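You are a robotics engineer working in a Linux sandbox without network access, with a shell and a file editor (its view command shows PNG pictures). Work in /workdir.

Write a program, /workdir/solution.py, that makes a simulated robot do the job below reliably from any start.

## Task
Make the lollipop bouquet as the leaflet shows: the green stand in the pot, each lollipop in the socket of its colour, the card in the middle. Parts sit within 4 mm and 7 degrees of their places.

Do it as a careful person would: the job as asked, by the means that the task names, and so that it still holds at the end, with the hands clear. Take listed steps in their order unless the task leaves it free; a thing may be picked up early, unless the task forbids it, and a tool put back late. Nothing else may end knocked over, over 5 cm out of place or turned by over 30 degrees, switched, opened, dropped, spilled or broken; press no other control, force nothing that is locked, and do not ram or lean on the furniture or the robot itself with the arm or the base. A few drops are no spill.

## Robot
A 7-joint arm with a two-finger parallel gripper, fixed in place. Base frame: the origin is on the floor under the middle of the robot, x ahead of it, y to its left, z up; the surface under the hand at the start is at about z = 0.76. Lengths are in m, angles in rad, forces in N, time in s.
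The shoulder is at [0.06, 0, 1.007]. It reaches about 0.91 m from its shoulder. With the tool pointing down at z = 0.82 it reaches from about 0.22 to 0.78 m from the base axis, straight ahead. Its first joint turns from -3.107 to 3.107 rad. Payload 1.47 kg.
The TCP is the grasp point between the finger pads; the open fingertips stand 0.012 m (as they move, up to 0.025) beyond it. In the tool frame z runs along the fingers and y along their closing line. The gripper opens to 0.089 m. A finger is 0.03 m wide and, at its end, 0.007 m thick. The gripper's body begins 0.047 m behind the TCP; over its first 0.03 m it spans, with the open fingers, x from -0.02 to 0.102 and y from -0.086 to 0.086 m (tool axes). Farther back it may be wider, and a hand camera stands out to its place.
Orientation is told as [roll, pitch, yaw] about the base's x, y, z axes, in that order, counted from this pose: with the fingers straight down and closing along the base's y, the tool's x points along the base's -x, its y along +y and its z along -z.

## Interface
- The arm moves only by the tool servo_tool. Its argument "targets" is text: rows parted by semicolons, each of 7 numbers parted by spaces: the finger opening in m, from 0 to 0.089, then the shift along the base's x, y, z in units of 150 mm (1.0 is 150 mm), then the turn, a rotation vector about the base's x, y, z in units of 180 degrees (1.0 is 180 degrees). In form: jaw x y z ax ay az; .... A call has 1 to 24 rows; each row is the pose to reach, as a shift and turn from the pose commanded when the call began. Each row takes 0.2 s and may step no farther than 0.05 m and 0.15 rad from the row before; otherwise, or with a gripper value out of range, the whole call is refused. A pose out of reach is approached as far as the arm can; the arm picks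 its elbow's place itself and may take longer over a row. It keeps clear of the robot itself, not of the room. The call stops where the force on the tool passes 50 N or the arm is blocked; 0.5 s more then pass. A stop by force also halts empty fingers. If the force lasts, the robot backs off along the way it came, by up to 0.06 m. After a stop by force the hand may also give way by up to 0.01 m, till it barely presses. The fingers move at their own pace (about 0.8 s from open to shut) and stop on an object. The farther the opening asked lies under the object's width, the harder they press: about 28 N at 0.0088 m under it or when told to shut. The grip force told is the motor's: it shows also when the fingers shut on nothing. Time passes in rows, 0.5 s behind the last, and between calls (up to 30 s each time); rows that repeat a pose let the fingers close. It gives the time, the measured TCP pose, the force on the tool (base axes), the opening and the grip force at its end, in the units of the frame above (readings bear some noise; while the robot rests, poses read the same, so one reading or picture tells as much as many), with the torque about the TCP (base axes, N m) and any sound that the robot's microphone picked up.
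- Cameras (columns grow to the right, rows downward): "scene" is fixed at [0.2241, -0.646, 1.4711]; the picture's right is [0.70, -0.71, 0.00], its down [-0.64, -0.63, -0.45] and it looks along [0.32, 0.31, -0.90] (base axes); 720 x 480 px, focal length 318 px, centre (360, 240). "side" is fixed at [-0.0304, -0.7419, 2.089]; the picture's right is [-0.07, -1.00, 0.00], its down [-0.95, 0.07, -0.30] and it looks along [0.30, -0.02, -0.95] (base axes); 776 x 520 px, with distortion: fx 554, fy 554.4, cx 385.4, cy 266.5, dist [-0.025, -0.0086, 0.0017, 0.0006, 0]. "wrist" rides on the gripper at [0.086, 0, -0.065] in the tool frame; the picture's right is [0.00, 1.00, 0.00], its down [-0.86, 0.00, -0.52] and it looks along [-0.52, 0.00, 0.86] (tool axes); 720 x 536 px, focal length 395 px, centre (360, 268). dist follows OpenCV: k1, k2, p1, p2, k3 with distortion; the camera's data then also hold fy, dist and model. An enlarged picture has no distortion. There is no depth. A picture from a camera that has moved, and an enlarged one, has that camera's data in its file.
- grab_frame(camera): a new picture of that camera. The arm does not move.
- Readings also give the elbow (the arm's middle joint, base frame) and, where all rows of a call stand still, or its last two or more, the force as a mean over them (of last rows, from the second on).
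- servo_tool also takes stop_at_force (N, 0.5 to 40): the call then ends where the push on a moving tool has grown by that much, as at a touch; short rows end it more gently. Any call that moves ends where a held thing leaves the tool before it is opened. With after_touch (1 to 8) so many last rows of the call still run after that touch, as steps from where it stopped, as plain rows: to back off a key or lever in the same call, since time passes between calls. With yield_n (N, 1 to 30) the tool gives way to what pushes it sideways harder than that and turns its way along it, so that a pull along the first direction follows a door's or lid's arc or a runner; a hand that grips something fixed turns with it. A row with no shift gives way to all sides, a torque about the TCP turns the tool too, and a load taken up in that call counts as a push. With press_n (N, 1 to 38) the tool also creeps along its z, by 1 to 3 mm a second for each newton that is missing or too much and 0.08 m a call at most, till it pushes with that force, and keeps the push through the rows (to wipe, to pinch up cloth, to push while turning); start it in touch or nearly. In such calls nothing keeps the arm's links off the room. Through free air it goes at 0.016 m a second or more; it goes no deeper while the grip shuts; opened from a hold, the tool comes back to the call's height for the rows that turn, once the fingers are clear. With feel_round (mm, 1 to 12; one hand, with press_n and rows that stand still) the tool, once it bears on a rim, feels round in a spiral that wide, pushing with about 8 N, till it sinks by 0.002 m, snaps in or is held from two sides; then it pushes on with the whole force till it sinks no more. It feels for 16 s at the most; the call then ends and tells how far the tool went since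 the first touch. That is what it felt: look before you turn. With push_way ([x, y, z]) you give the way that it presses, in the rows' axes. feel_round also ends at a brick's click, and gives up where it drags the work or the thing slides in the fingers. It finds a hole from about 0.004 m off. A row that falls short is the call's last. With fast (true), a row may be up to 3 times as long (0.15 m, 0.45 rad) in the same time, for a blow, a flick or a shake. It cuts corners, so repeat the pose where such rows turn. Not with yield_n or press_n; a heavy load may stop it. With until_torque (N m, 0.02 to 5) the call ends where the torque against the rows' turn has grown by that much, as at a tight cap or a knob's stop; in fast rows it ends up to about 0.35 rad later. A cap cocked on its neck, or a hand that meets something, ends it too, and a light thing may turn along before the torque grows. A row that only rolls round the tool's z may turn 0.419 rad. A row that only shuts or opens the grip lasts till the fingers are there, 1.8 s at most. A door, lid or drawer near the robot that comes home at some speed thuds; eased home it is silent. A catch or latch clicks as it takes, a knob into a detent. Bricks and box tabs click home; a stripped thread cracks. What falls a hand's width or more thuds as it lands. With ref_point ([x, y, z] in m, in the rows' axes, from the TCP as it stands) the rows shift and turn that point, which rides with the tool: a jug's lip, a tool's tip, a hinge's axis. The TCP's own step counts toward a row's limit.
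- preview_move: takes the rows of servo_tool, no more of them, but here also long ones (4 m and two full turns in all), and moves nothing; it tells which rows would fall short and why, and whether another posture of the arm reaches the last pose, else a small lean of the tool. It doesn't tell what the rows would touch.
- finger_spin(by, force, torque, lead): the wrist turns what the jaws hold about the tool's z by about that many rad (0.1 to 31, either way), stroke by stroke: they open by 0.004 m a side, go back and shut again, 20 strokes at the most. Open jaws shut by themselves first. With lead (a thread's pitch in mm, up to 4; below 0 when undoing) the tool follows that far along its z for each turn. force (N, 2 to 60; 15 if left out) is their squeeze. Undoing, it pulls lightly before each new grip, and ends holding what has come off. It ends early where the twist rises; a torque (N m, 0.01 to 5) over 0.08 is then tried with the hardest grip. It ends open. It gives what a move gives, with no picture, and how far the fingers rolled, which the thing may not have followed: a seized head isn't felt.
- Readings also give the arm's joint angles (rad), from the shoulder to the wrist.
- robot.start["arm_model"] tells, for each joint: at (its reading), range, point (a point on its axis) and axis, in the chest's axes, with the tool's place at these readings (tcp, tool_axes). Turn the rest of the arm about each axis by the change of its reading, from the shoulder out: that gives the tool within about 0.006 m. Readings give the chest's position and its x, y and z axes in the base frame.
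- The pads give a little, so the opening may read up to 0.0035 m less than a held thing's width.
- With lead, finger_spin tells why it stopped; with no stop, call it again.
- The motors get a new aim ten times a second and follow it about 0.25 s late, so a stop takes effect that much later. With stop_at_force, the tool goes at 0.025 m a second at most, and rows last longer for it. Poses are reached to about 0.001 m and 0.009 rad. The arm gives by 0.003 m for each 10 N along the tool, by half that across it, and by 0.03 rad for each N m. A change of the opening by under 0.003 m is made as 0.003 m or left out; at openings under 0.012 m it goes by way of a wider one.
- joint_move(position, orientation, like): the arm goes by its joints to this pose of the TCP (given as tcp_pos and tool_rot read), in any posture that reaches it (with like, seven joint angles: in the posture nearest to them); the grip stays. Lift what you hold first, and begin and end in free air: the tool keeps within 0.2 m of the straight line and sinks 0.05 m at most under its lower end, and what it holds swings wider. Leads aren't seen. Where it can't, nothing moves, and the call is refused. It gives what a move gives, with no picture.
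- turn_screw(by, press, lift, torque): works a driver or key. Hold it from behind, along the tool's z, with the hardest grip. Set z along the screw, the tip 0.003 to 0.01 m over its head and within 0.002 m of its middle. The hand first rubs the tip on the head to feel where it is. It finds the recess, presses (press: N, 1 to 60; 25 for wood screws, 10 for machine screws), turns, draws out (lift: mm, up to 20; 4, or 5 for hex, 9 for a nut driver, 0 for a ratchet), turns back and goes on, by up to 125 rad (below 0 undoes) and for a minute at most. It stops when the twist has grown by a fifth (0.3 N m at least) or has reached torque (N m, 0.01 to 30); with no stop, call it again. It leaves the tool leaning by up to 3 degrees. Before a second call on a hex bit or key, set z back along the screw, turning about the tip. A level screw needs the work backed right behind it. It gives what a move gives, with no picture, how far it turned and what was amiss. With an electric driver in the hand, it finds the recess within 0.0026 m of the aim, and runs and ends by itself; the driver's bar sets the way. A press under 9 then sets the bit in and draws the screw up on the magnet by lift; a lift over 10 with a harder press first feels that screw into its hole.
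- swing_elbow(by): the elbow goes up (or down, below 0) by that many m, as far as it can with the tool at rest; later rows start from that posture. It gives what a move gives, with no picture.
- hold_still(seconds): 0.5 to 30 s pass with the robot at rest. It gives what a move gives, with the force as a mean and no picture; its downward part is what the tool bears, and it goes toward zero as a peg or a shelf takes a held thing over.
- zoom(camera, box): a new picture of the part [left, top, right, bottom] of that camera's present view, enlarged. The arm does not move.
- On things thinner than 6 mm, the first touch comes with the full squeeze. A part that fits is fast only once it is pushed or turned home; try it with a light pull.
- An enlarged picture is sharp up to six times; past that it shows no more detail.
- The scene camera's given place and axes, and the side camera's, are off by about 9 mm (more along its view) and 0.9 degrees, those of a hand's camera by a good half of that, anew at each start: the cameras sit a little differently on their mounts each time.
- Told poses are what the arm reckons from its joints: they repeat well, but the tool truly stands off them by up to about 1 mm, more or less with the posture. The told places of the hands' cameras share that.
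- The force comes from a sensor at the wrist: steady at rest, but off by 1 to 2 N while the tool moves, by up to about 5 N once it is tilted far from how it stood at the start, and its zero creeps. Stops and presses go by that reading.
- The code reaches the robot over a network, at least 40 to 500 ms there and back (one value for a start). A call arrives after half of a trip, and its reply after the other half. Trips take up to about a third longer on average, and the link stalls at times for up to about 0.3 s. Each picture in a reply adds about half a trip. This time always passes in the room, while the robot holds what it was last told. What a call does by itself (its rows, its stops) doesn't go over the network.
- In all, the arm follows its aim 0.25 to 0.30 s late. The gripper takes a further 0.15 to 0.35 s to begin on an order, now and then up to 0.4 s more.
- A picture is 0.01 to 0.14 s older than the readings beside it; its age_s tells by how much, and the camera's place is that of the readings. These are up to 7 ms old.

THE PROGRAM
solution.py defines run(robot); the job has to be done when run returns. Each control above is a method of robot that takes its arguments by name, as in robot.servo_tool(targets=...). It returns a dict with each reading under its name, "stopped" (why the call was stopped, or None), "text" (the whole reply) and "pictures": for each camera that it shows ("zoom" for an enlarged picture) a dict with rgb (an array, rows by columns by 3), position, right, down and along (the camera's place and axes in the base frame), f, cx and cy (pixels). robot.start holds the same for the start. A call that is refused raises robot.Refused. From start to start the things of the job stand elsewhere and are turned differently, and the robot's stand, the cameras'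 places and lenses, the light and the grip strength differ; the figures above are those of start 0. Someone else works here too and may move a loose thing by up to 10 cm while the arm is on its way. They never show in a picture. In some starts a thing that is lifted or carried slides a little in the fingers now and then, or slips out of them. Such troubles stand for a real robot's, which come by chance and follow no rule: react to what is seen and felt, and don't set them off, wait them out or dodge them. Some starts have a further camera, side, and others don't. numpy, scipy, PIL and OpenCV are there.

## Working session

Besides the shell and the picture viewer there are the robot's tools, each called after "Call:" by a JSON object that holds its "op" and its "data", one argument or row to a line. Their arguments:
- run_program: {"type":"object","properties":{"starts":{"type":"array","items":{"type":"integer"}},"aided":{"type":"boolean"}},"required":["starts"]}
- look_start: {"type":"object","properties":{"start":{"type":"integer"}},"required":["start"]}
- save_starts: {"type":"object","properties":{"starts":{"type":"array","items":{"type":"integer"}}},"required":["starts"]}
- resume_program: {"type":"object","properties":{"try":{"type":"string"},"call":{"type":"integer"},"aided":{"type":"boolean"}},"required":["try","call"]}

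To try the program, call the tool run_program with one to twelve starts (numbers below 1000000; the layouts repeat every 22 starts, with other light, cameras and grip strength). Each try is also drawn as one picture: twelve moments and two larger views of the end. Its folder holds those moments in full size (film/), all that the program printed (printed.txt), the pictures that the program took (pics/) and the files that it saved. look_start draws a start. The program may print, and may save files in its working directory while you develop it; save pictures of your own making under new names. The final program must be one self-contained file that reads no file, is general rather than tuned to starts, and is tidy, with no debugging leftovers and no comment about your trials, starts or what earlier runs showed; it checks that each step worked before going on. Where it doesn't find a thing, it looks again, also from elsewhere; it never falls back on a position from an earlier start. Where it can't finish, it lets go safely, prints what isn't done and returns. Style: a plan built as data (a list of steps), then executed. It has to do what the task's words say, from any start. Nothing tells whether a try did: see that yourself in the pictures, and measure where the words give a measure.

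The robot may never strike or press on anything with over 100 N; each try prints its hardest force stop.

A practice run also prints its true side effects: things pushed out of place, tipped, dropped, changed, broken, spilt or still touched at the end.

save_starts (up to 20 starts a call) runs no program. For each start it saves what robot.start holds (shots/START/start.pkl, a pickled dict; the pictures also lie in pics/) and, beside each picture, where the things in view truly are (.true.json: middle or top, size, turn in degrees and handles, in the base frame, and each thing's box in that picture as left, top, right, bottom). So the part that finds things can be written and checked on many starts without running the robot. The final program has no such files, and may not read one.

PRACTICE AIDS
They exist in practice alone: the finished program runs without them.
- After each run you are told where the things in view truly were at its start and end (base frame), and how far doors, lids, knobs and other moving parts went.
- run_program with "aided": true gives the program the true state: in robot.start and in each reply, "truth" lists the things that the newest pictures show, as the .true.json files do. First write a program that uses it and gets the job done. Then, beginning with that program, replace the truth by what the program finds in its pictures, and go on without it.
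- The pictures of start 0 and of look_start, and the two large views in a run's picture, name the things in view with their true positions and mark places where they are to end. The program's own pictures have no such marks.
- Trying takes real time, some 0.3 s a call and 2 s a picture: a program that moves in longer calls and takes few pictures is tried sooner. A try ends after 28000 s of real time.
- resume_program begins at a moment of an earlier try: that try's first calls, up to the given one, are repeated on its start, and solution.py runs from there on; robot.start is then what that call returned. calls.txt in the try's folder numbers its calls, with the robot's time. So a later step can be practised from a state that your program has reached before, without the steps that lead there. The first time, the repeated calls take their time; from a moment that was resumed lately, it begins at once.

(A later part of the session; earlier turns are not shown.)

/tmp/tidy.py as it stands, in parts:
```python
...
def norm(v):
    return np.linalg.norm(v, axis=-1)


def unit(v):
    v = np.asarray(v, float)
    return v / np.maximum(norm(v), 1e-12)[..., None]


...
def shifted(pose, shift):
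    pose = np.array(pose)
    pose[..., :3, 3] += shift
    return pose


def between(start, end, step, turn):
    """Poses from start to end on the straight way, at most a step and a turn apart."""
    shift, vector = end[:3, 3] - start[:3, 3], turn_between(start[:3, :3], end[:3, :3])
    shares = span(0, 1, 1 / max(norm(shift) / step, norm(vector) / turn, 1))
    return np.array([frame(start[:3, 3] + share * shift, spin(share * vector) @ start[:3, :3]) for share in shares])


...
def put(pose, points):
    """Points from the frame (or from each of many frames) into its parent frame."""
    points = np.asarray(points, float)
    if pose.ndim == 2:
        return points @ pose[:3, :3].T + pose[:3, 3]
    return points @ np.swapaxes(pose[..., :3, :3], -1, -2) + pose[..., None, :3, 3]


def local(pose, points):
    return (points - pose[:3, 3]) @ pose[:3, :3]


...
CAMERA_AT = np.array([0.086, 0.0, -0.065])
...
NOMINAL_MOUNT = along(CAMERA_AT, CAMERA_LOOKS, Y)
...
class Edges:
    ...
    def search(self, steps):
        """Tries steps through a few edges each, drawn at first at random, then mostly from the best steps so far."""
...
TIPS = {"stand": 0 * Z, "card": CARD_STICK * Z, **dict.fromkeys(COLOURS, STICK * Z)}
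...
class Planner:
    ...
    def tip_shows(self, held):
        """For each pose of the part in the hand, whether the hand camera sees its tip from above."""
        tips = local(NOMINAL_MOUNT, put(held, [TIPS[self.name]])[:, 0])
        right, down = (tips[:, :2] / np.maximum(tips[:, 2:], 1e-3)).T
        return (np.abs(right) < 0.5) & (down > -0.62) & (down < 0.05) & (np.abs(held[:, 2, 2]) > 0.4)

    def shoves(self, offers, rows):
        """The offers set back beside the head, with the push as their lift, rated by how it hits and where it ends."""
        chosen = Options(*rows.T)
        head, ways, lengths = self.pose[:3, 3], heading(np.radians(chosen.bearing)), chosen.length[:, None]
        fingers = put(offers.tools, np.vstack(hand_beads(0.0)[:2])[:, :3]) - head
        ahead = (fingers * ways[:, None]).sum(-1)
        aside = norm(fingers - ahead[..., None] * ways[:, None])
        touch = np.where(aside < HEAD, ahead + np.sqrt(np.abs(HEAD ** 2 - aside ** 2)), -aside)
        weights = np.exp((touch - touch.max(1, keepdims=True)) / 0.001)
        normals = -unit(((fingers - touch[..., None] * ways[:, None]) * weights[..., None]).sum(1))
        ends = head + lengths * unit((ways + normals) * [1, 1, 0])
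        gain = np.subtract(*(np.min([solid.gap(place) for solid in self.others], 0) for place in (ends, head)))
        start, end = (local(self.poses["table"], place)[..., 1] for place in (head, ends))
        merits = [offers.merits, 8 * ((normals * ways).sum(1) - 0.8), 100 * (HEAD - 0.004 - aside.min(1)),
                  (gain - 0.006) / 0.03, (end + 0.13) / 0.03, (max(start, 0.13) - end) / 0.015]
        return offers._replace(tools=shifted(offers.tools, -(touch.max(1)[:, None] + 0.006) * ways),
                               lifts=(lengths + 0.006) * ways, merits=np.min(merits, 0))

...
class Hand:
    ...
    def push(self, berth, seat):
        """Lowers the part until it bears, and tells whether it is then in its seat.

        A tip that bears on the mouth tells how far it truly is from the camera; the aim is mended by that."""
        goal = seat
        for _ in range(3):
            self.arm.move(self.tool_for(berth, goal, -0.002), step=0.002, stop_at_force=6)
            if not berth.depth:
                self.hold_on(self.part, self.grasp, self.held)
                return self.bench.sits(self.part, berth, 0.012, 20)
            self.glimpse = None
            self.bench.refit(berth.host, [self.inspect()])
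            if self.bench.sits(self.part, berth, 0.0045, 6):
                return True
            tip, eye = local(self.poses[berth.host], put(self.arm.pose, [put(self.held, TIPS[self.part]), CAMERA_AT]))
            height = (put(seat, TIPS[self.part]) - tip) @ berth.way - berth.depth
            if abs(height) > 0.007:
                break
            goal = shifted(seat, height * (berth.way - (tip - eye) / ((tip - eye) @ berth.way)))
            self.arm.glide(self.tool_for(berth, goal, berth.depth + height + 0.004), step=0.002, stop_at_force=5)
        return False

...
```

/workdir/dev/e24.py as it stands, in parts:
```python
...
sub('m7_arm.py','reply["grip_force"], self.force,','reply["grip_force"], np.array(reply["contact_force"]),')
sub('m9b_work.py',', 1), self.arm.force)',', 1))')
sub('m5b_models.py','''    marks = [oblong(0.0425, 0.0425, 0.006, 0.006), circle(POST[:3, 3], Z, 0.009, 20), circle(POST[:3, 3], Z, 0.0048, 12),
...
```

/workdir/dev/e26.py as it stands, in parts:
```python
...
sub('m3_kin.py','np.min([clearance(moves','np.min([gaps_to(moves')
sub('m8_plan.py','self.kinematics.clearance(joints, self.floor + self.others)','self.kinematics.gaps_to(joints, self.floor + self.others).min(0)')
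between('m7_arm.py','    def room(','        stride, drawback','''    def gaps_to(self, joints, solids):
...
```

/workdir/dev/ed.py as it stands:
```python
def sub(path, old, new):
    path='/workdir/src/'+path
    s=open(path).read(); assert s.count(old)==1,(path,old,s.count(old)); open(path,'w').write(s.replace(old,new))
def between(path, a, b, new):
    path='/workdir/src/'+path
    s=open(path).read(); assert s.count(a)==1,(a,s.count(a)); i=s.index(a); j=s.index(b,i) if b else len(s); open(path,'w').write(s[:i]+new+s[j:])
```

View /workdir/pics/a.png

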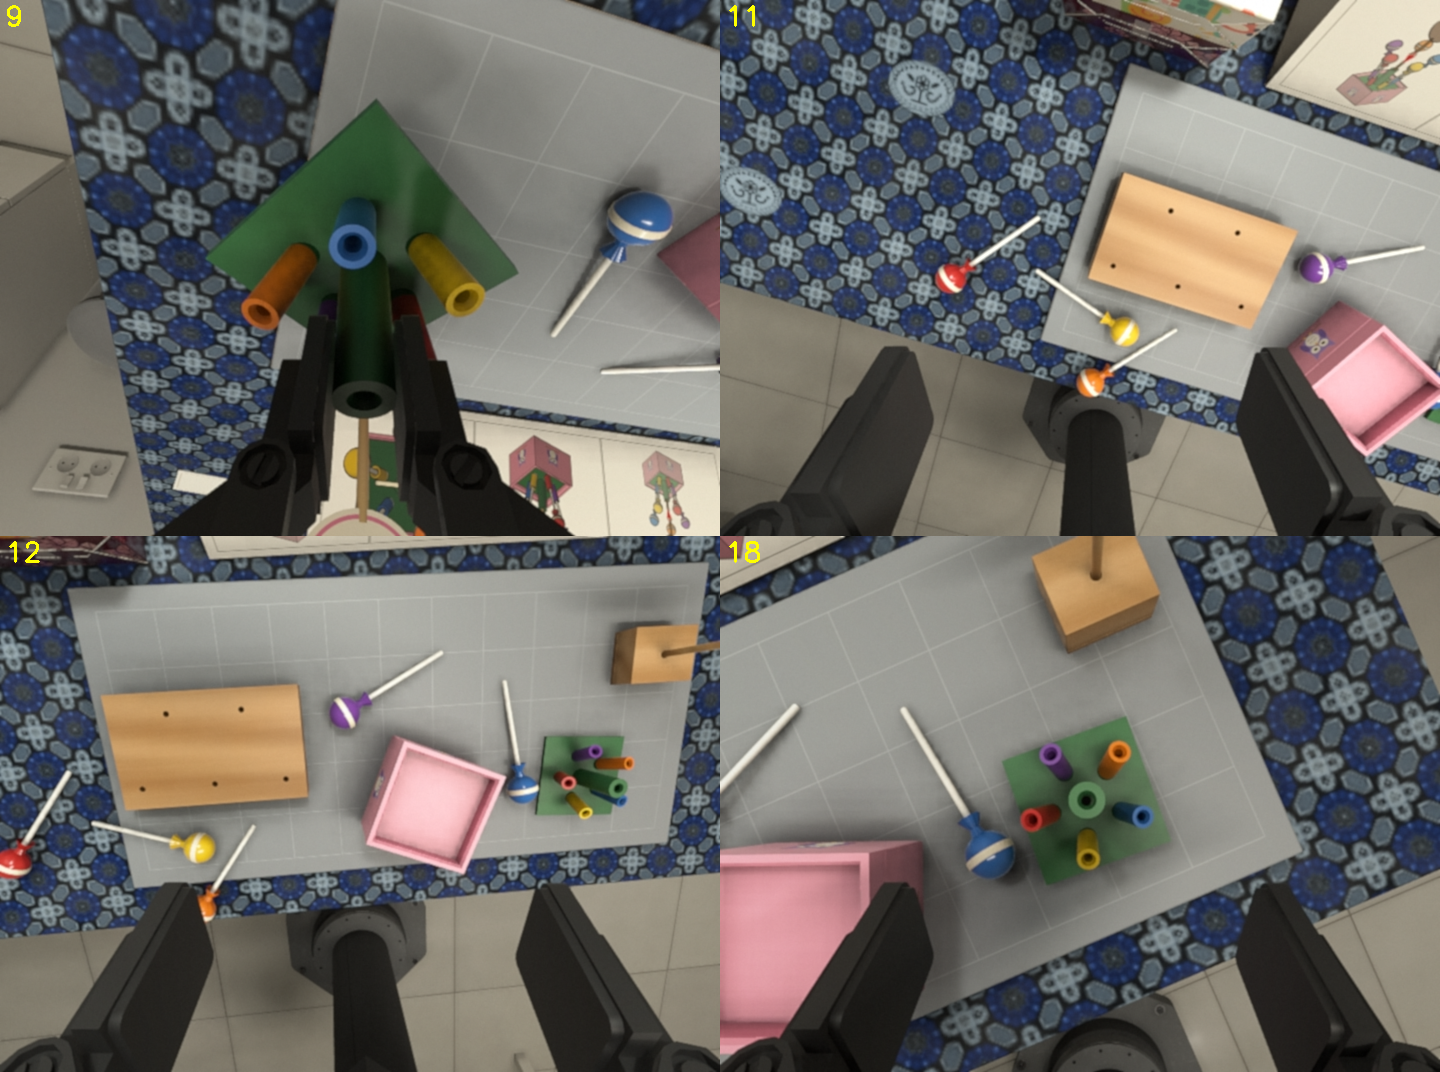

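```bash
cd /workdir && cat > dev/e28.py <<'E'
from ed import *
between('m8_plan.py','        tips = local(NOMINAL_MOUNT','    def shoves','''        tips = put(held, [TIPS[self.name]])[:, 0]
        seen = local(NOMINAL_MOUNT, tips)
        right, down = (seen[:, :2] / np.maximum(seen[:, 2:], 1e-3)).T
        steep = (np.abs(held[:, 2, 2]) > 0.4) & (np.abs((unit(tips - CAMERA_AT) * held[:, :3, 2]).sum(1)) > 0.35)
        return (np.abs(right) < 0.5) & (down > -0.62) & (down < 0.05) & steep

''')
sub('m9b_work.py','''            goal = shifted(seat, height * (berth.way - (tip - eye) / ((tip - eye) @ berth.way)))
''','''            sight = unit(tip - eye)
            goal = shifted(seat, height * (berth.way * (sight @ berth.way) - sight) / max(sight @ berth.way, 0.35))
''')
E
cd dev && python3 e28.py && cd .. && sh dev/mk.sh && python3 dev/final.py /tmp/tidy.py; grep -h "^  held card" runs/02[3-9]*/log.txt | python3 -c "
import sys,re,numpy as np
c=[]
for l in sys.stdin:
    a,t=(np.array(x.split(),float) for x in re.search(r'at \[(.*?)\] tip \[(.*?)\]',l).groups()); r=t-[86,0,-65]; c.append(r@(t-a)/np.linalg.norm(r)/np.linalg.norm(t-a))
print(np.percentile(c,[0,5,50,100]))"; sed -n 520,1000p /tmp/tidy.py
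```

```text
unused run
unused local insert_card _tries
unused local turn_card _tries
undefined set() 2013 lines
[0.49184343 0.50006593 0.61081857 0.63433931]
        shown = view.shows(view.project(points))
        total, count = total + value(view) * shown, count + shown
    return total / np.maximum(count, 1), count


def tint_at(views, tint, points):
    return mean_over(views, points, lambda view: sample(view.tint(tint), view.project(points)))


# ---------------------------------------------------------------- fitting models to the edges in pictures
# A model's edges are rows of marks: a point on an edge, then the edge's direction there.

def line(a, b, count):
    a, b = np.asarray(a, float), np.asarray(b, float)
    return np.c_[np.linspace(a, b, 2 * count + 1)[1::2], np.tile(unit(b - a), (count, 1))]


def oblong(half_x, half_y, z, step):
    corners = np.array([[1, 1, 1], [-1, 1, 1], [-1, -1, 1], [1, -1, 1], [1, 1, 1]]) * [half_x, half_y, z]
    return np.vstack([line(a, b, int(norm(b - a) / step)) for a, b in zip(corners, corners[1:])])


def circle(centre, axis, radius, count):
    spokes = heading(np.arange(count) * 2 * np.pi / count) @ along(centre, axis)[:3, :3].T
    return np.c_[centre + radius * spokes, np.cross(unit(axis), spokes)]


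def ball_outline(centre, radius, eye, count):
    sine = min(radius / norm(eye - centre), 0.9)
    return circle(centre + unit(eye - centre) * radius * sine, eye - centre, radius * np.sqrt(1 - sine ** 2), count)


def rod_outline(a, b, radius, eye, count):
    axes = along(a, b - a, eye - a + 1e-6)
    sine = min(radius / max(local(axes, eye)[0], 1e-6), 0.9)
    offsets = radius * np.array([[sine, side * np.sqrt(1 - sine ** 2), 0] for side in (1, -1)]) @ axes[:3, :3].T
    return np.vstack([line(a + offset, b + offset, count) for offset in offsets])


def twist(values):
    return frame(values[:3], spin(values[3:6]))


def edge_peaks(view, pixels, normals, reach, most):
    """Offsets and strengths (0 to 1) of the clearest edges that cross each pixel's normal."""
    offsets = np.arange(-reach - 2, reach + 2.1, 0.5)
    across = pixels[:, None] + offsets[:, None] * normals[:, None]
    beside = (normals[:, ::-1] * [1.5, -1.5])[:, None]
    profile = sum(sample(view.smooth, across + side * beside) for side in (-1, 0, 1)) / 3
    slope = norm(gaussian_filter1d(profile, 1.4, axis=1, order=1))
    contrast = (slope / (norm(profile) + 60))[:, 1:-1]
    before, here, after = slope[:, :-2], slope[:, 1:-1], slope[:, 2:]
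    strength = np.where((here > before) & (here >= after), contrast ** 2 / (contrast ** 2 + 0.012 ** 2), 0)
    exact = offsets[1:-1] + 0.25 * np.clip((before - after) / np.minimum(before - 2 * here + after, -1e-6), -1, 1)
    rank = np.argsort(-np.where(strength > 0, contrast, 0) * np.exp(-(exact / reach) ** 2), axis=1)[:, :most]
    return np.take_along_axis(exact, rank, 1), np.take_along_axis(strength, rank, 1)


class Edges:
    """The edges near a model's marks, and how the marks move toward them as the model does (taken as linear).

    Steps are changes of the model's values, counted in their spreads."""

    def __init__(self, slopes, peaks, strengths):
        self.slopes, self.peaks, self.strengths = (np.float32(np.vstack(part)) for part in (slopes, peaks, strengths))
        self.prior = np.eye(self.slopes.shape[1])

    def agreement(self, steps, width):
        misses = (np.float32(steps) @ self.slopes.T)[..., None] - self.peaks
        return self.strengths * np.exp(-0.5 * np.minimum((misses / width) ** 2, 60))

    def ranked(self, steps, width):
        merit = 60 * self.agreement(steps, width).max(-1).mean(-1) - 0.5 * (steps ** 2).sum(-1)
        return steps[np.argsort(-merit)]

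    def stiffness(self, weights):
        return (weights.sum(-1)[..., None] * self.slopes).swapaxes(-1, -2) @ self.slopes + self.prior

    def settle(self, steps, widths):
        for width in widths:
            weights = self.agreement(steps, width)
            weights /= weights.sum(-1, keepdims=True) + 0.3
            pull = (weights * self.peaks).sum(-1) @ self.slopes
            steps = np.linalg.solve(self.stiffness(weights), pull[..., None])[..., 0]
        return self.ranked(steps, widths[-1] + 0.2)

    def search(self, steps):
        """Tries steps through a few edges each, drawn at first at random, then mostly from the best steps so far."""
        chance = np.random.default_rng(0)
        anywhere = np.float64(self.strengths.ravel()) ** 2 + 1e-9
        for keep in (0, 0.6, 0.6, 0.6, 0.6):
            odds = np.float64(self.agreement(steps, 1.5).reshape(len(steps), -1)) + 1e-9
            odds = keep * odds / odds.sum(1, keepdims=True) + (1 - keep) * anywhere / anywhere.sum()
            picks = np.vstack([chance.choice(len(row), (400 // len(odds), len(self.prior)), p=row) for row in odds])
            rows = self.slopes[picks // self.peaks.shape[1]]
            pull = (self.peaks.ravel()[picks, None] * rows).sum(1)
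            tries = np.linalg.solve(rows.swapaxes(1, 2) @ rows + self.prior, pull[..., None])[..., 0]
            steps = self.settle(np.vstack([steps, self.ranked(tries, 2.0)[:12]]), (2.5, 1.5, 1.0))
            apart = np.abs((steps[:, None] - steps) @ self.slopes.T).mean(-1) > 0.7
            steps = steps[(apart | ~np.tri(len(steps), k=-1, dtype=bool)).all(1)][:8]
        return steps


Sight = namedtuple("Sight", "view place marks")
Match = namedtuple("Match", "values doubt support")


def match(sights, spread, search=True):
    """Finds the values that lay marks onto edges, how doubtful each is, and each mark's support by an edge.

    sights(values) lists views, the marks that each shows, and place(values): their frame in the camera's.
    The values lie within about their spread of zero."""
    spread = np.asarray(spread, float)
    free = np.flatnonzero(spread)
    values, doubt = np.zeros((2, len(spread)))
    for wide in (search, False, False):
        steps, parts = values[free][None] / spread[free], []
        for view, place, marks in sights(values):
            if len(marks):
                pixels = view.pixels(put(place(values), marks[:, :3]))
                tangents = unit(view.pixels(put(place(values), marks[:, :3] + 1e-4 * marks[:, 3:])) - pixels)
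                normals = tangents[:, ::-1] * [1, -1]
                moved = [view.pixels(put(place(values + 1e-3 * step), marks[:, :3])) for step in np.diag(spread)[free]]
                slopes = 1e3 * ((moved - pixels) * normals).sum(-1).T
                reach = np.clip(2.5 * np.percentile(norm(slopes), 80), 5, 80) if wide else 5
                peaks, strengths = edge_peaks(view, pixels, normals, reach, 8 if wide else 3)
                parts.append((slopes, peaks + slopes @ steps.T, strengths))
        if not parts:
            return Match(values, spread, np.zeros(1))
        edges = Edges(*zip(*parts))
        steps = edges.settle(edges.search(steps) if wide else steps, (1.5, 1.0, 0.8, 0.7, 0.7))
        values[free] = steps[0] * spread[free]
    agreement = edges.agreement(steps[0], 1.0)
    doubt[free] = np.sqrt(np.diag(np.linalg.inv(edges.stiffness(agreement)))) * spread[free]
    return Match(values, doubt, agreement.max(-1))


def visible_marks(model, view, pose, others=(), held=False):
    """The marks of a model at this pose that the view shows."""
    eye = local(pose, view.eye)
    marks = model.edges(eye)
    pixels = view.project(put(pose, marks[:, :3]))
    marks = marks[view.contains(pixels) if held else view.shows(pixels)]
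    if len(marks) and model.exact:
        marks = marks[~hidden(eye, marks[:, :3], model.bulk, -0.0004)]
    if len(marks):
        fingers = [solid.at(view.tool) for solid in finger_solids(view.opening)] if held else []
        marks = marks[~hidden(view.eye, put(pose, marks[:, :3]), [*others, *fingers], 0.0005)]
    return marks


Fit = namedtuple("Fit", "pose doubt support marks")


def fit(model, views, pose, spread, others=(), about=None, held=False, search=True):
    """The model's pose that suits the views best; the spread is of shifts and turns of a frame, by default its own."""
    about = pose if about is None else about
    offset = inverse(about) @ pose

    def sights(values):
        return [Sight(view, lambda v, seen=inverse(view.pose) @ about: seen @ twist(v) @ offset,
                      visible_marks(model, view, about @ twist(values) @ offset, others, held)) for view in views]

    values, doubt, support = match(sights, spread, search)
    return Fit(about @ twist(values) @ offset, doubt, support.mean(), len(support))


def track(model, views, pose, spread, *others, **options):
    """Like fit, but it stays near the given pose unless one farther off suits the views clearly better."""
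    near, far = (fit(model, views, pose, share * np.array(spread), *others, **options) for share in (0.4, 1.3))
    if far.support < near.support + 0.07 or far.marks < 0.6 * near.marks:
        return near
    return fit(model, views, far.pose, 0.4 * np.array(spread), *others, **options)


# ---------------------------------------------------------------- the edges of the things

# A thing's solids, its marks as seen from a place, spots that show it by their tints, and whether the solids are exact.
Model = namedtuple("Model", "bulk edges spots exact", defaults=[(), True])


def finger_edges(opening):
    y, z = opening / 2, fingertip(opening)
    marks = np.vstack([line((-0.015, y, z - 0.028), (-0.015, y, z - 0.006), 14),
                       line((-0.010, y, z - 0.0008), (0.010, y, z - 0.0008), 14),
                       line((0.0156, y + 0.0069, z - 0.011), (0.0156, y + 0.0069, z - 0.005), 6),
                       line((0.0148, y + 0.003, z - 0.0012), (0.0148, y + 0.006, z - 0.0012), 5)])
    return np.vstack([marks, marks * [1, -1, 1, 1, -1, 1]])


def pot_edges(eye):
    corners = [line((x, y, 0.004), (x, y, POT_RIM), 10) for x, y in grid(*[(-0.049, 0.049)] * 2)
               if (eye[0] / x > 1) != (eye[1] / y > 1)]
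    return np.vstack([oblong(0.049, 0.049, POT_RIM, 0.006), oblong(0.045, 0.045, POT_RIM, 0.008),
                      oblong(0.049, 0.049, 0, 0.008), *corners])


def stand_edges(eye):
    top = POST[:3, 3]
    marks = [oblong(0.0425, 0.0425, 0.006, 0.006), circle(top, Z, 0.009, 20), circle(top, Z, 0.0048, 12),
             rod_outline(0.02 * Z, top, 0.009, eye, 4)]
    for socket in SOCKETS.values():
        mouth, axis = socket[:3, 3], socket[:3, 2]
        marks += [circle(mouth, axis, 0.0062, 16), circle(mouth, axis, 0.0041, 10),
                  rod_outline(mouth, mouth + 0.028 * axis, 0.0062, eye, 4)]
    return np.vstack(marks)


def tip_edges(length, radius, eye):
    """The outline of a stick's rounded end."""
    marks = ball_outline((length - radius) * Z, radius, eye, 36)
    beyond = marks[:, 2] - marks[:, 2].mean()
    return marks[beyond > 0.6 * beyond.max()]


def lollipop_edges(eye):
    head = ball_outline(np.zeros(3), HEAD - 0.0001, eye, 56)
    band = np.vstack([circle(z * Z, Z, 0.0151, 28) for z in (-0.0026, 0.0027)])
    return np.vstack([head[np.abs(head[:, 2]) > 0.003], band[unit(band[:, :3]) @ unit(eye) > 0.4],
                      rod_outline(0.031 * Z, (STICK - 0.003) * Z, 0.00225, eye, 20), tip_edges(STICK, 0.00225, eye)])


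def card_edges(eye):
    face = 0.002 * np.sign(eye[1]) * Y
    rims = np.vstack([circle(face, Y, DISC, 40), circle(-face, Y, DISC, 40)])
    return np.vstack([rims[rims[:, 2] < DISC - 0.001], tip_edges(CARD_STICK, 0.0029, eye),
                      rod_outline(0.032 * Z, (CARD_STICK - 0.004) * Z, 0.0029, eye, 30)])


def table_edges(_):
    return np.vstack([line((-0.5, -0.195, -0.009), (0.43, -0.195, -0.009), 50),
                      line((0.43, -0.195, -0.009), (0.43, 0.1, -0.009), 30),
                      line((-0.375, 0.165, 0.118), (-0.235, 0.165, 0.118), 20),
                      line((-0.226, 0.170, 0.118), (-0.226, 0.220, 0.118), 10)])


def leaflet_edges(_):
    corners = put(LEAFLET_LEAN, [[-0.21, 0, 0.15], [-0.21, 0, 0.004], [0.21, 0, 0.004], [0.21, 0, 0.15]])
    return np.vstack([line(a, b, 30) for a, b in zip(corners, corners[1:])])


def holder_model(block):
    return Model([block], lambda eye: oblong(*block.half[:2], 0.030, 0.006),
                 [("wood", oblong(*0.8 * block.half[:2], 0.030, 0.01)[:, :3])])


BARE_HEAD = Model([], lambda eye: ball_outline(np.zeros(3), HEAD, eye, 36))
MODELS = {
    "board": Model([BOARD], lambda eye: oblong(0.2995, 0.1445, -0.0005, 0.012)),
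    "table": Model([TABLE], table_edges, exact=False),
    "gifts": Model([GIFTS, CLUTTER], table_edges, exact=False),
    "leaflet": Model([LEAFLET], leaflet_edges, exact=False),
    "holder": holder_model(HOLDER),
    "card holder": holder_model(CARD_HOLDER),
    "pot": Model(POT, pot_edges, [("pink", oblong(0.046, 0.046, POT_RIM - 0.002, 0.01)[:, :3])]),
    "stand": Model(STAND, stand_edges, [("green", oblong(0.037, 0.037, 0.006, 0.012)[:, :3])] + [
        (colour, put(SOCKETS[colour], np.outer([0.006, 0.011, 0.016], Z))) for colour in COLOURS]),
    "card": Model(CARD, card_edges, [("white", circle(np.zeros(3), Y, DISC - 0.002, 16)[:, :3]),
                                     ("wood", np.outer(span(0.036, 0.084, 0.006), Z)),
                                     ("wood", np.outer(span(0.090, 0.150, 0.006), Z))]),
    "bouquet": Model([cylinder(POT_RIM * Z, 0.18 * Z, 0.07)], None),
    **{colour: Model(LOLLIPOP, lollipop_edges, [(colour, grid(*[(-0.006, 0, 0.006)] * 2, (-0.007, 0.007)))])
       for colour in COLOURS}}

FLOOR = ("board", "table")
BOUQUET = ("pot", "stand", "card", *COLOURS)
THINGS = ("holder", "card holder", *BOUQUET)

# How far a thing may lie off its known pose, along and about its own axes.
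SPREADS = {**dict.fromkeys(THINGS, (0.003, 0.003, 0.001, 0, 0, 0.04)),
           "stand": (0.003, 0.003, 0.001, 0.004, 0.004, 0.04), "card": (0.002, 0.002, 0.001, 0.015, 0.015, 0.06),
           **dict.fromkeys(COLOURS, (0.0012, 0.003, 0.003, 0.04, 0.015, 0))}


def solids_of(poses, names=None, but=()):
    return [solid.at(pose) for name, pose in poses.items() if name in (names or poses) and name not in but
            for solid in MODELS[name].bulk]


# ---------------------------------------------------------------- finding things

def spot_board(views, shoulder):
    """The work board's rough pose and a score: a plain oblong in patterned blue cloth, wood at its left end."""
    cell, cells = 0.008, 300
    steps = (np.arange(cells) - cells // 2) * cell
    plane = grid(steps, steps, [BOARD_TOP]).reshape(cells, cells, 3)
    total, weight = np.zeros((cells, cells, 2)), np.full((cells, cells, 1), 1e-3)
    for view in views:
        red, _, blue = np.moveaxis(cv2.GaussianBlur(view.smooth, (0, 0), 1.5) + 4, -1, 0)
        blueness = (blue - red) / (blue + red)
        clues = np.dstack([2 * ramp(blueness, 0.08, 0.25) - 1, ramp(-blueness, 0.12, 0.25)])
        pixels = view.project(plane)
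        shown = (view.shows(pixels) & (view.scale(plane) < 2000))[..., None]
        total += sample(clues, pixels) * shown
        weight += shown
    cloth, wood = np.moveaxis(total / weight, -1, 0).astype(np.float32)
    patch = grid(steps[105:196], steps[105:196], [0]).reshape(91, 91, 3)
    best = -1, None
    for yaw in np.radians(np.arange(0, 360, 2.0)):
        spots = patch @ spin(yaw * Z)
        beyond = (np.abs(spots[..., :2]) - BOARD.half[:2]).max(-1)
        masks = [(beyond > 0) & (beyond < 0.035), (beyond < 0) & (beyond > -0.035), beyond < 0,
                 HOLDER.gap(spots + [0.19, 0, 0.01]) < 0]
        ring, edge, inside, holder = (np.float32(mask / mask.sum()) for mask in masks)
        score = (cv2.filter2D(cloth, -1, ring - (edge + inside) / 2) + cv2.filter2D(wood, -1, holder - inside)) / 3
        score[(plane - shoulder) @ heading(yaw + np.pi / 2) < 0.1] = -1
        if score.max() > best[0]:
            best = score.max(), upright(plane.reshape(-1, 3)[score.argmax()], yaw)
    return best


def calibrate(views, board, kinematics):
    """How the hand camera sits off its told place, the errors of the joints' readings, and the board's fit.

    The fingers fix the camera's place in the hand; the board's rim, seen from many sides, fixes the rest."""
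    blend = copy.copy(views[0])
    blend.smooth = np.mean([view.smooth for view in views], 0)

    def fingers(mount):
        return Sight(blend, lambda v: inverse(NOMINAL_MOUNT @ mount @ twist(v)), finger_edges(blend.opening))

    def rim(view):
        def place(v):
            camera = kinematics.drift(view.joints, errors + v[12:]) @ view.told @ mount @ twist(v)
            return inverse(camera) @ board @ twist(v[6:])
        return Sight(view, place, visible_marks(MODELS["board"], view, board))

    def refit_board(spread):
        for view in views:
            view.correct(kinematics.drift(view.joints, errors), mount)
        return fit(MODELS["board"], views, board, spread)

    mount = twist(match(lambda _: [fingers(np.eye(4))], [0.005, 0.005, 0.008, 0.005, 0.005, 0.005]).values)
    errors = np.zeros(7)
    board = refit_board([0.02, 0.02, 0, 0, 0, 0.03]).pose
    spread = np.r_[[0.001] * 3, 0.005, 0.005, 0.003, 0.002, 0.002, 0, 0, 0, 0.003, 0, [0.002] * 5, 0]
    for _ in range(3):
        values = match(lambda _: [fingers(mount), *map(rim, views)], spread).values
        mount, board, errors = mount @ twist(values), board @ twist(values[6:]), errors + values[12:]
    return mount, errors, refit_board([0.001, 0.001, 0.001, 0, 0, 0.002])


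def white_balance(views, board):
    """Gains that make the board a plain middle grey."""
    points = put(board, grid(span(-0.28, 0.28, 0.01), span(-0.13, 0.13, 0.01), [0]))
    seen = [sample(view.smooth, view.project(points))[view.shows(view.project(points))] for view in views]
    return np.float32(152 / np.median(np.vstack(seen), 0))


def tint_score(model, views, poses):
    """How well those of the model's spots that are in view show their tints, at each pose."""
    scores, weights = [], []
    for tint, spots in model.spots:
        value, count = tint_at(views, tint, put(poses, spots))
        scores.append(value.mean(-1))
        weights.append((count > 0).mean(-1))
    return np.sum(scores, 0) / np.maximum(np.sum(weights, 0), 0.3 * len(weights))


def stick_score(views, heads, ways):
    """How well a white stick shows that leaves each head each way."""
    points = heads[..., None, :] + np.linspace(0.036, STICK - 0.005, 12)[:, None] * ways[..., None, :]

    def ridge(view):
        aside = 0.005 * unit(np.cross(points - view.eye, ways[..., None, :]))
        left, middle, right = (sample(view.whiteness, view.project(points + side * aside)) for side in (-1, 0, 1))
        return ramp((middle - np.maximum(left, right)) / (middle + 20), 0.02, 0.2) * ramp(middle, 70, 170)

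    return mean_over(views, points, ridge)[0].mean(-1)


# A rough pose, how far it may be off, and how likely it is beforehand.
Guess = namedtuple("Guess", "pose spread trust", defaults=[0.88])


class Finder:
    """Finds a thing anywhere on the table in some views, given the poses of the other things known so far."""

    def __init__(self, views, poses):
        self.views, self.poses, self.others = views, poses, solids_of(poses)

    def patches(self, tint, shape, heights, yaws, count, alike=()):
        """The poses, best first, where a patch of this tint and shape stands out in the planes at these heights.

        Patches that show only on the leaflet, the gifts or the things named as alike do not count."""
        cell = 0.004
        xs, ys = np.arange(-0.66, 0.45, cell), np.arange(-0.23, 0.30, cell)
        places = put(self.poses["board"], grid(xs, ys, heights)).reshape(len(xs), len(ys), len(heights), 3)
        reach = int(norm(shape.half[:2]) / cell) + 3
        offsets = cell * grid(*[np.arange(-reach, reach + 1)] * 2, [0]).reshape(2 * reach + 1, -1, 3)
        kernels = []
        for yaw in yaws:
            gaps = Solid(shape.kind, upright((0, 0, 0), yaw), shape.half * [1, 1, 9]).gap(offsets)
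            inside, around = gaps < 0, (gaps > 0.002) & (gaps < 0.012)
            kernels.append(np.float32(inside / inside.sum() - 0.6 * around / around.sum()))

        def prominence(views):
            amount, witnesses = tint_at(views, tint, places)
            amount = np.float32(amount * (witnesses + 1) / (witnesses + 2))
            return np.array([cv2.filter2D(amount, -1, kernel).reshape(amount.shape) for kernel in kernels])

        known = solids_of(self.poses, ["gifts", "leaflet", *alike])
        scores = np.minimum(prominence(self.views), 3 * prominence([view.without(known) for view in self.views]))
        score, turn = scores.max(0), scores.argmax(0)
        for _ in range(count):
            best = np.unravel_index(score.argmax(), score.shape)
            if score[best] < 0.08:
                return
            yield upright(places[best], yaw_of(self.poses["board"]) + yaws[turn[best]])
            score[norm((places - places[best])[..., :2]) < max(0.022, shape.half[1])] = 0

    def block(self, tint, shape, height, turn, alike=()):
        for top in self.patches(tint, shape, [height], np.arange(0, turn, np.pi / 16), 3, alike):
            yield Guess(shifted(top, -height * Z), (0.005, 0.005, 0.001, 0, 0, 0.1))

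    def pot(self):
        if "stand" in self.poses:
            stand = self.poses["stand"]
            yield Guess(upright(stand[:3, 3] - POT_FLOOR * Z, yaw_of(stand)), SPREADS["pot"])
        yield from self.block("pink", POT[0], POT_RIM, np.pi / 2)

    def tumbled(self, name, place, reach, stations):
        """The pose that shows a thing's tints best, with its axis between two stations within reach of the place."""
        def poses(rows):
            axes = spin(rows[:, 3:6])
            return frame(place + rows[:, :3] - rows[:, 6:] * axes[:, :, 2], axes)

        bounds = np.transpose([(-reach, reach)] * 3 + [(-np.pi, np.pi)] * 3 + [stations])
        return poses(climb(lambda rows: tint_score(MODELS[name], self.views, poses(rows)), *bounds, 10000))[0]

    def stand(self):
        tops = list(self.patches("green", PLATE, [0.006, 0.030, 0.056], [0, 0.4, 0.8, 1.2], 3))
        for top in tops:
            shifts = grid(*[span(-0.016, 0.016, 0.004)] * 2, [-0.006])
            poses = np.array([upright(top[:3, 3] + shift, yaw) for shift in shifts for yaw in span(0, 6.2, 0.1)])
            best = tint_score(MODELS["stand"], self.views, poses).argmax()
            yield Guess(poses[best], (0.004, 0.004, 0.005, 0.03, 0.03, 0.08))
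        for top in tops:
            pose = self.tumbled("stand", top[:3, 3], 0.04, (0.0, 0.03))
            yield Guess(pose, (0.004, 0.004, 0.004, 0.08, 0.08, 0.08), 0.8)

    def card(self):
        places = []
        if "card holder" in self.poses:
            top = self.poses["card holder"] @ along((0, 0, CARD_STICK + 0.005), -Z, X)
            places.append(top @ upright((0, 0, 0), np.pi * (top[:3, 1] @ self.poses["board"][:3, 1] > 0)))
        if "stand" in self.poses:
            places += [self.poses["stand"] @ POST @ frame((depth - CARD_STICK) * Z) for depth in (POST_DEPTH, 0.035)]
        turns = [upright((0, 0, 0), yaw) for yaw in (0, 0.5, -0.5, 1, -1, 1.5)]
        for turn, place in itertools.product(turns, places):
            yield Guess(place @ turn, (0.003, 0.003, 0.004, 0.02, 0.02, 0.15), 0.98)
        alike = "holder", "card holder", *COLOURS
        for spot in self.patches("wood", ball((0, 0, 0), 0.003), span(-0.006, 0.17, 0.008), [0], 6, alike):
            pose = self.tumbled("card", spot[:3, 3], 0.012, (DISC, CARD_STICK))
            for turn, place in itertools.product(turns, (pose, pose @ frame((DISC + CARD_STICK) * Z, spin(np.pi * Y)))):
                yield Guess(place @ turn, (0.004, 0.004, 0.004, 0.04, 0.04, 0.15), 0.8)

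    def lollipop(self, colour):
        ways = heading(*grid(span(0, 6.25, 0.03), span(-1.4, 0.9, 0.07)).T)
        heights = [0.006, 0.015, 0.027, 0.045, 0.065, 0.085, 0.11, 0.135, 0.16]
        guesses = []
        for top in self.patches(colour, LOLLIPOP[0], heights, [0], 4):
            head = fit(BARE_HEAD, self.views, top, [0.003, 0.003, 0.007, 0, 0, 0], self.others).pose[:3, 3]
            some = ways[(head + STICK * ways - self.poses["board"][:3, 3])[:, 2] > -0.045]
            score = stick_score(self.views, head, some) + 0.4 * tint_at(self.views, colour, head + 0.024 * some)[0]
            for _ in range(2):
                way = some[score.argmax()]
                guess = along(head, way, Z)
                guesses.append((score.max() * tint_score(MODELS[colour], self.views, guess), guess))
                score[some @ way > 0.94] = 0
        for score, guess in sorted(guesses, key=lambda guess: -guess[0])[:3]:
            if score > 0.15:
                yield Guess(guess, (0.005, 0.003, 0.003, 0.04, 0.07, 0))

    def find(self, name, likely):
        """The thing's pose, or None. Fits start at the likely poses, then wherever the views suggest it."""
        search = {"holder": self.block("wood", HOLDER, 0.030, np.pi),
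                  "card holder": self.block("wood", CARD_HOLDER, 0.030, np.pi, alike=["holder"]),
                  "pot": self.pot(), "stand": self.stand(), "card": self.card()}.get(name, self.lollipop(name))
        near = [Guess(pose, SPREADS[name], 1.0) for pose in likely]
        farther = [Guess(pose, 4 * np.array(SPREADS[name]), 0.95) for pose in likely[:1]]
```

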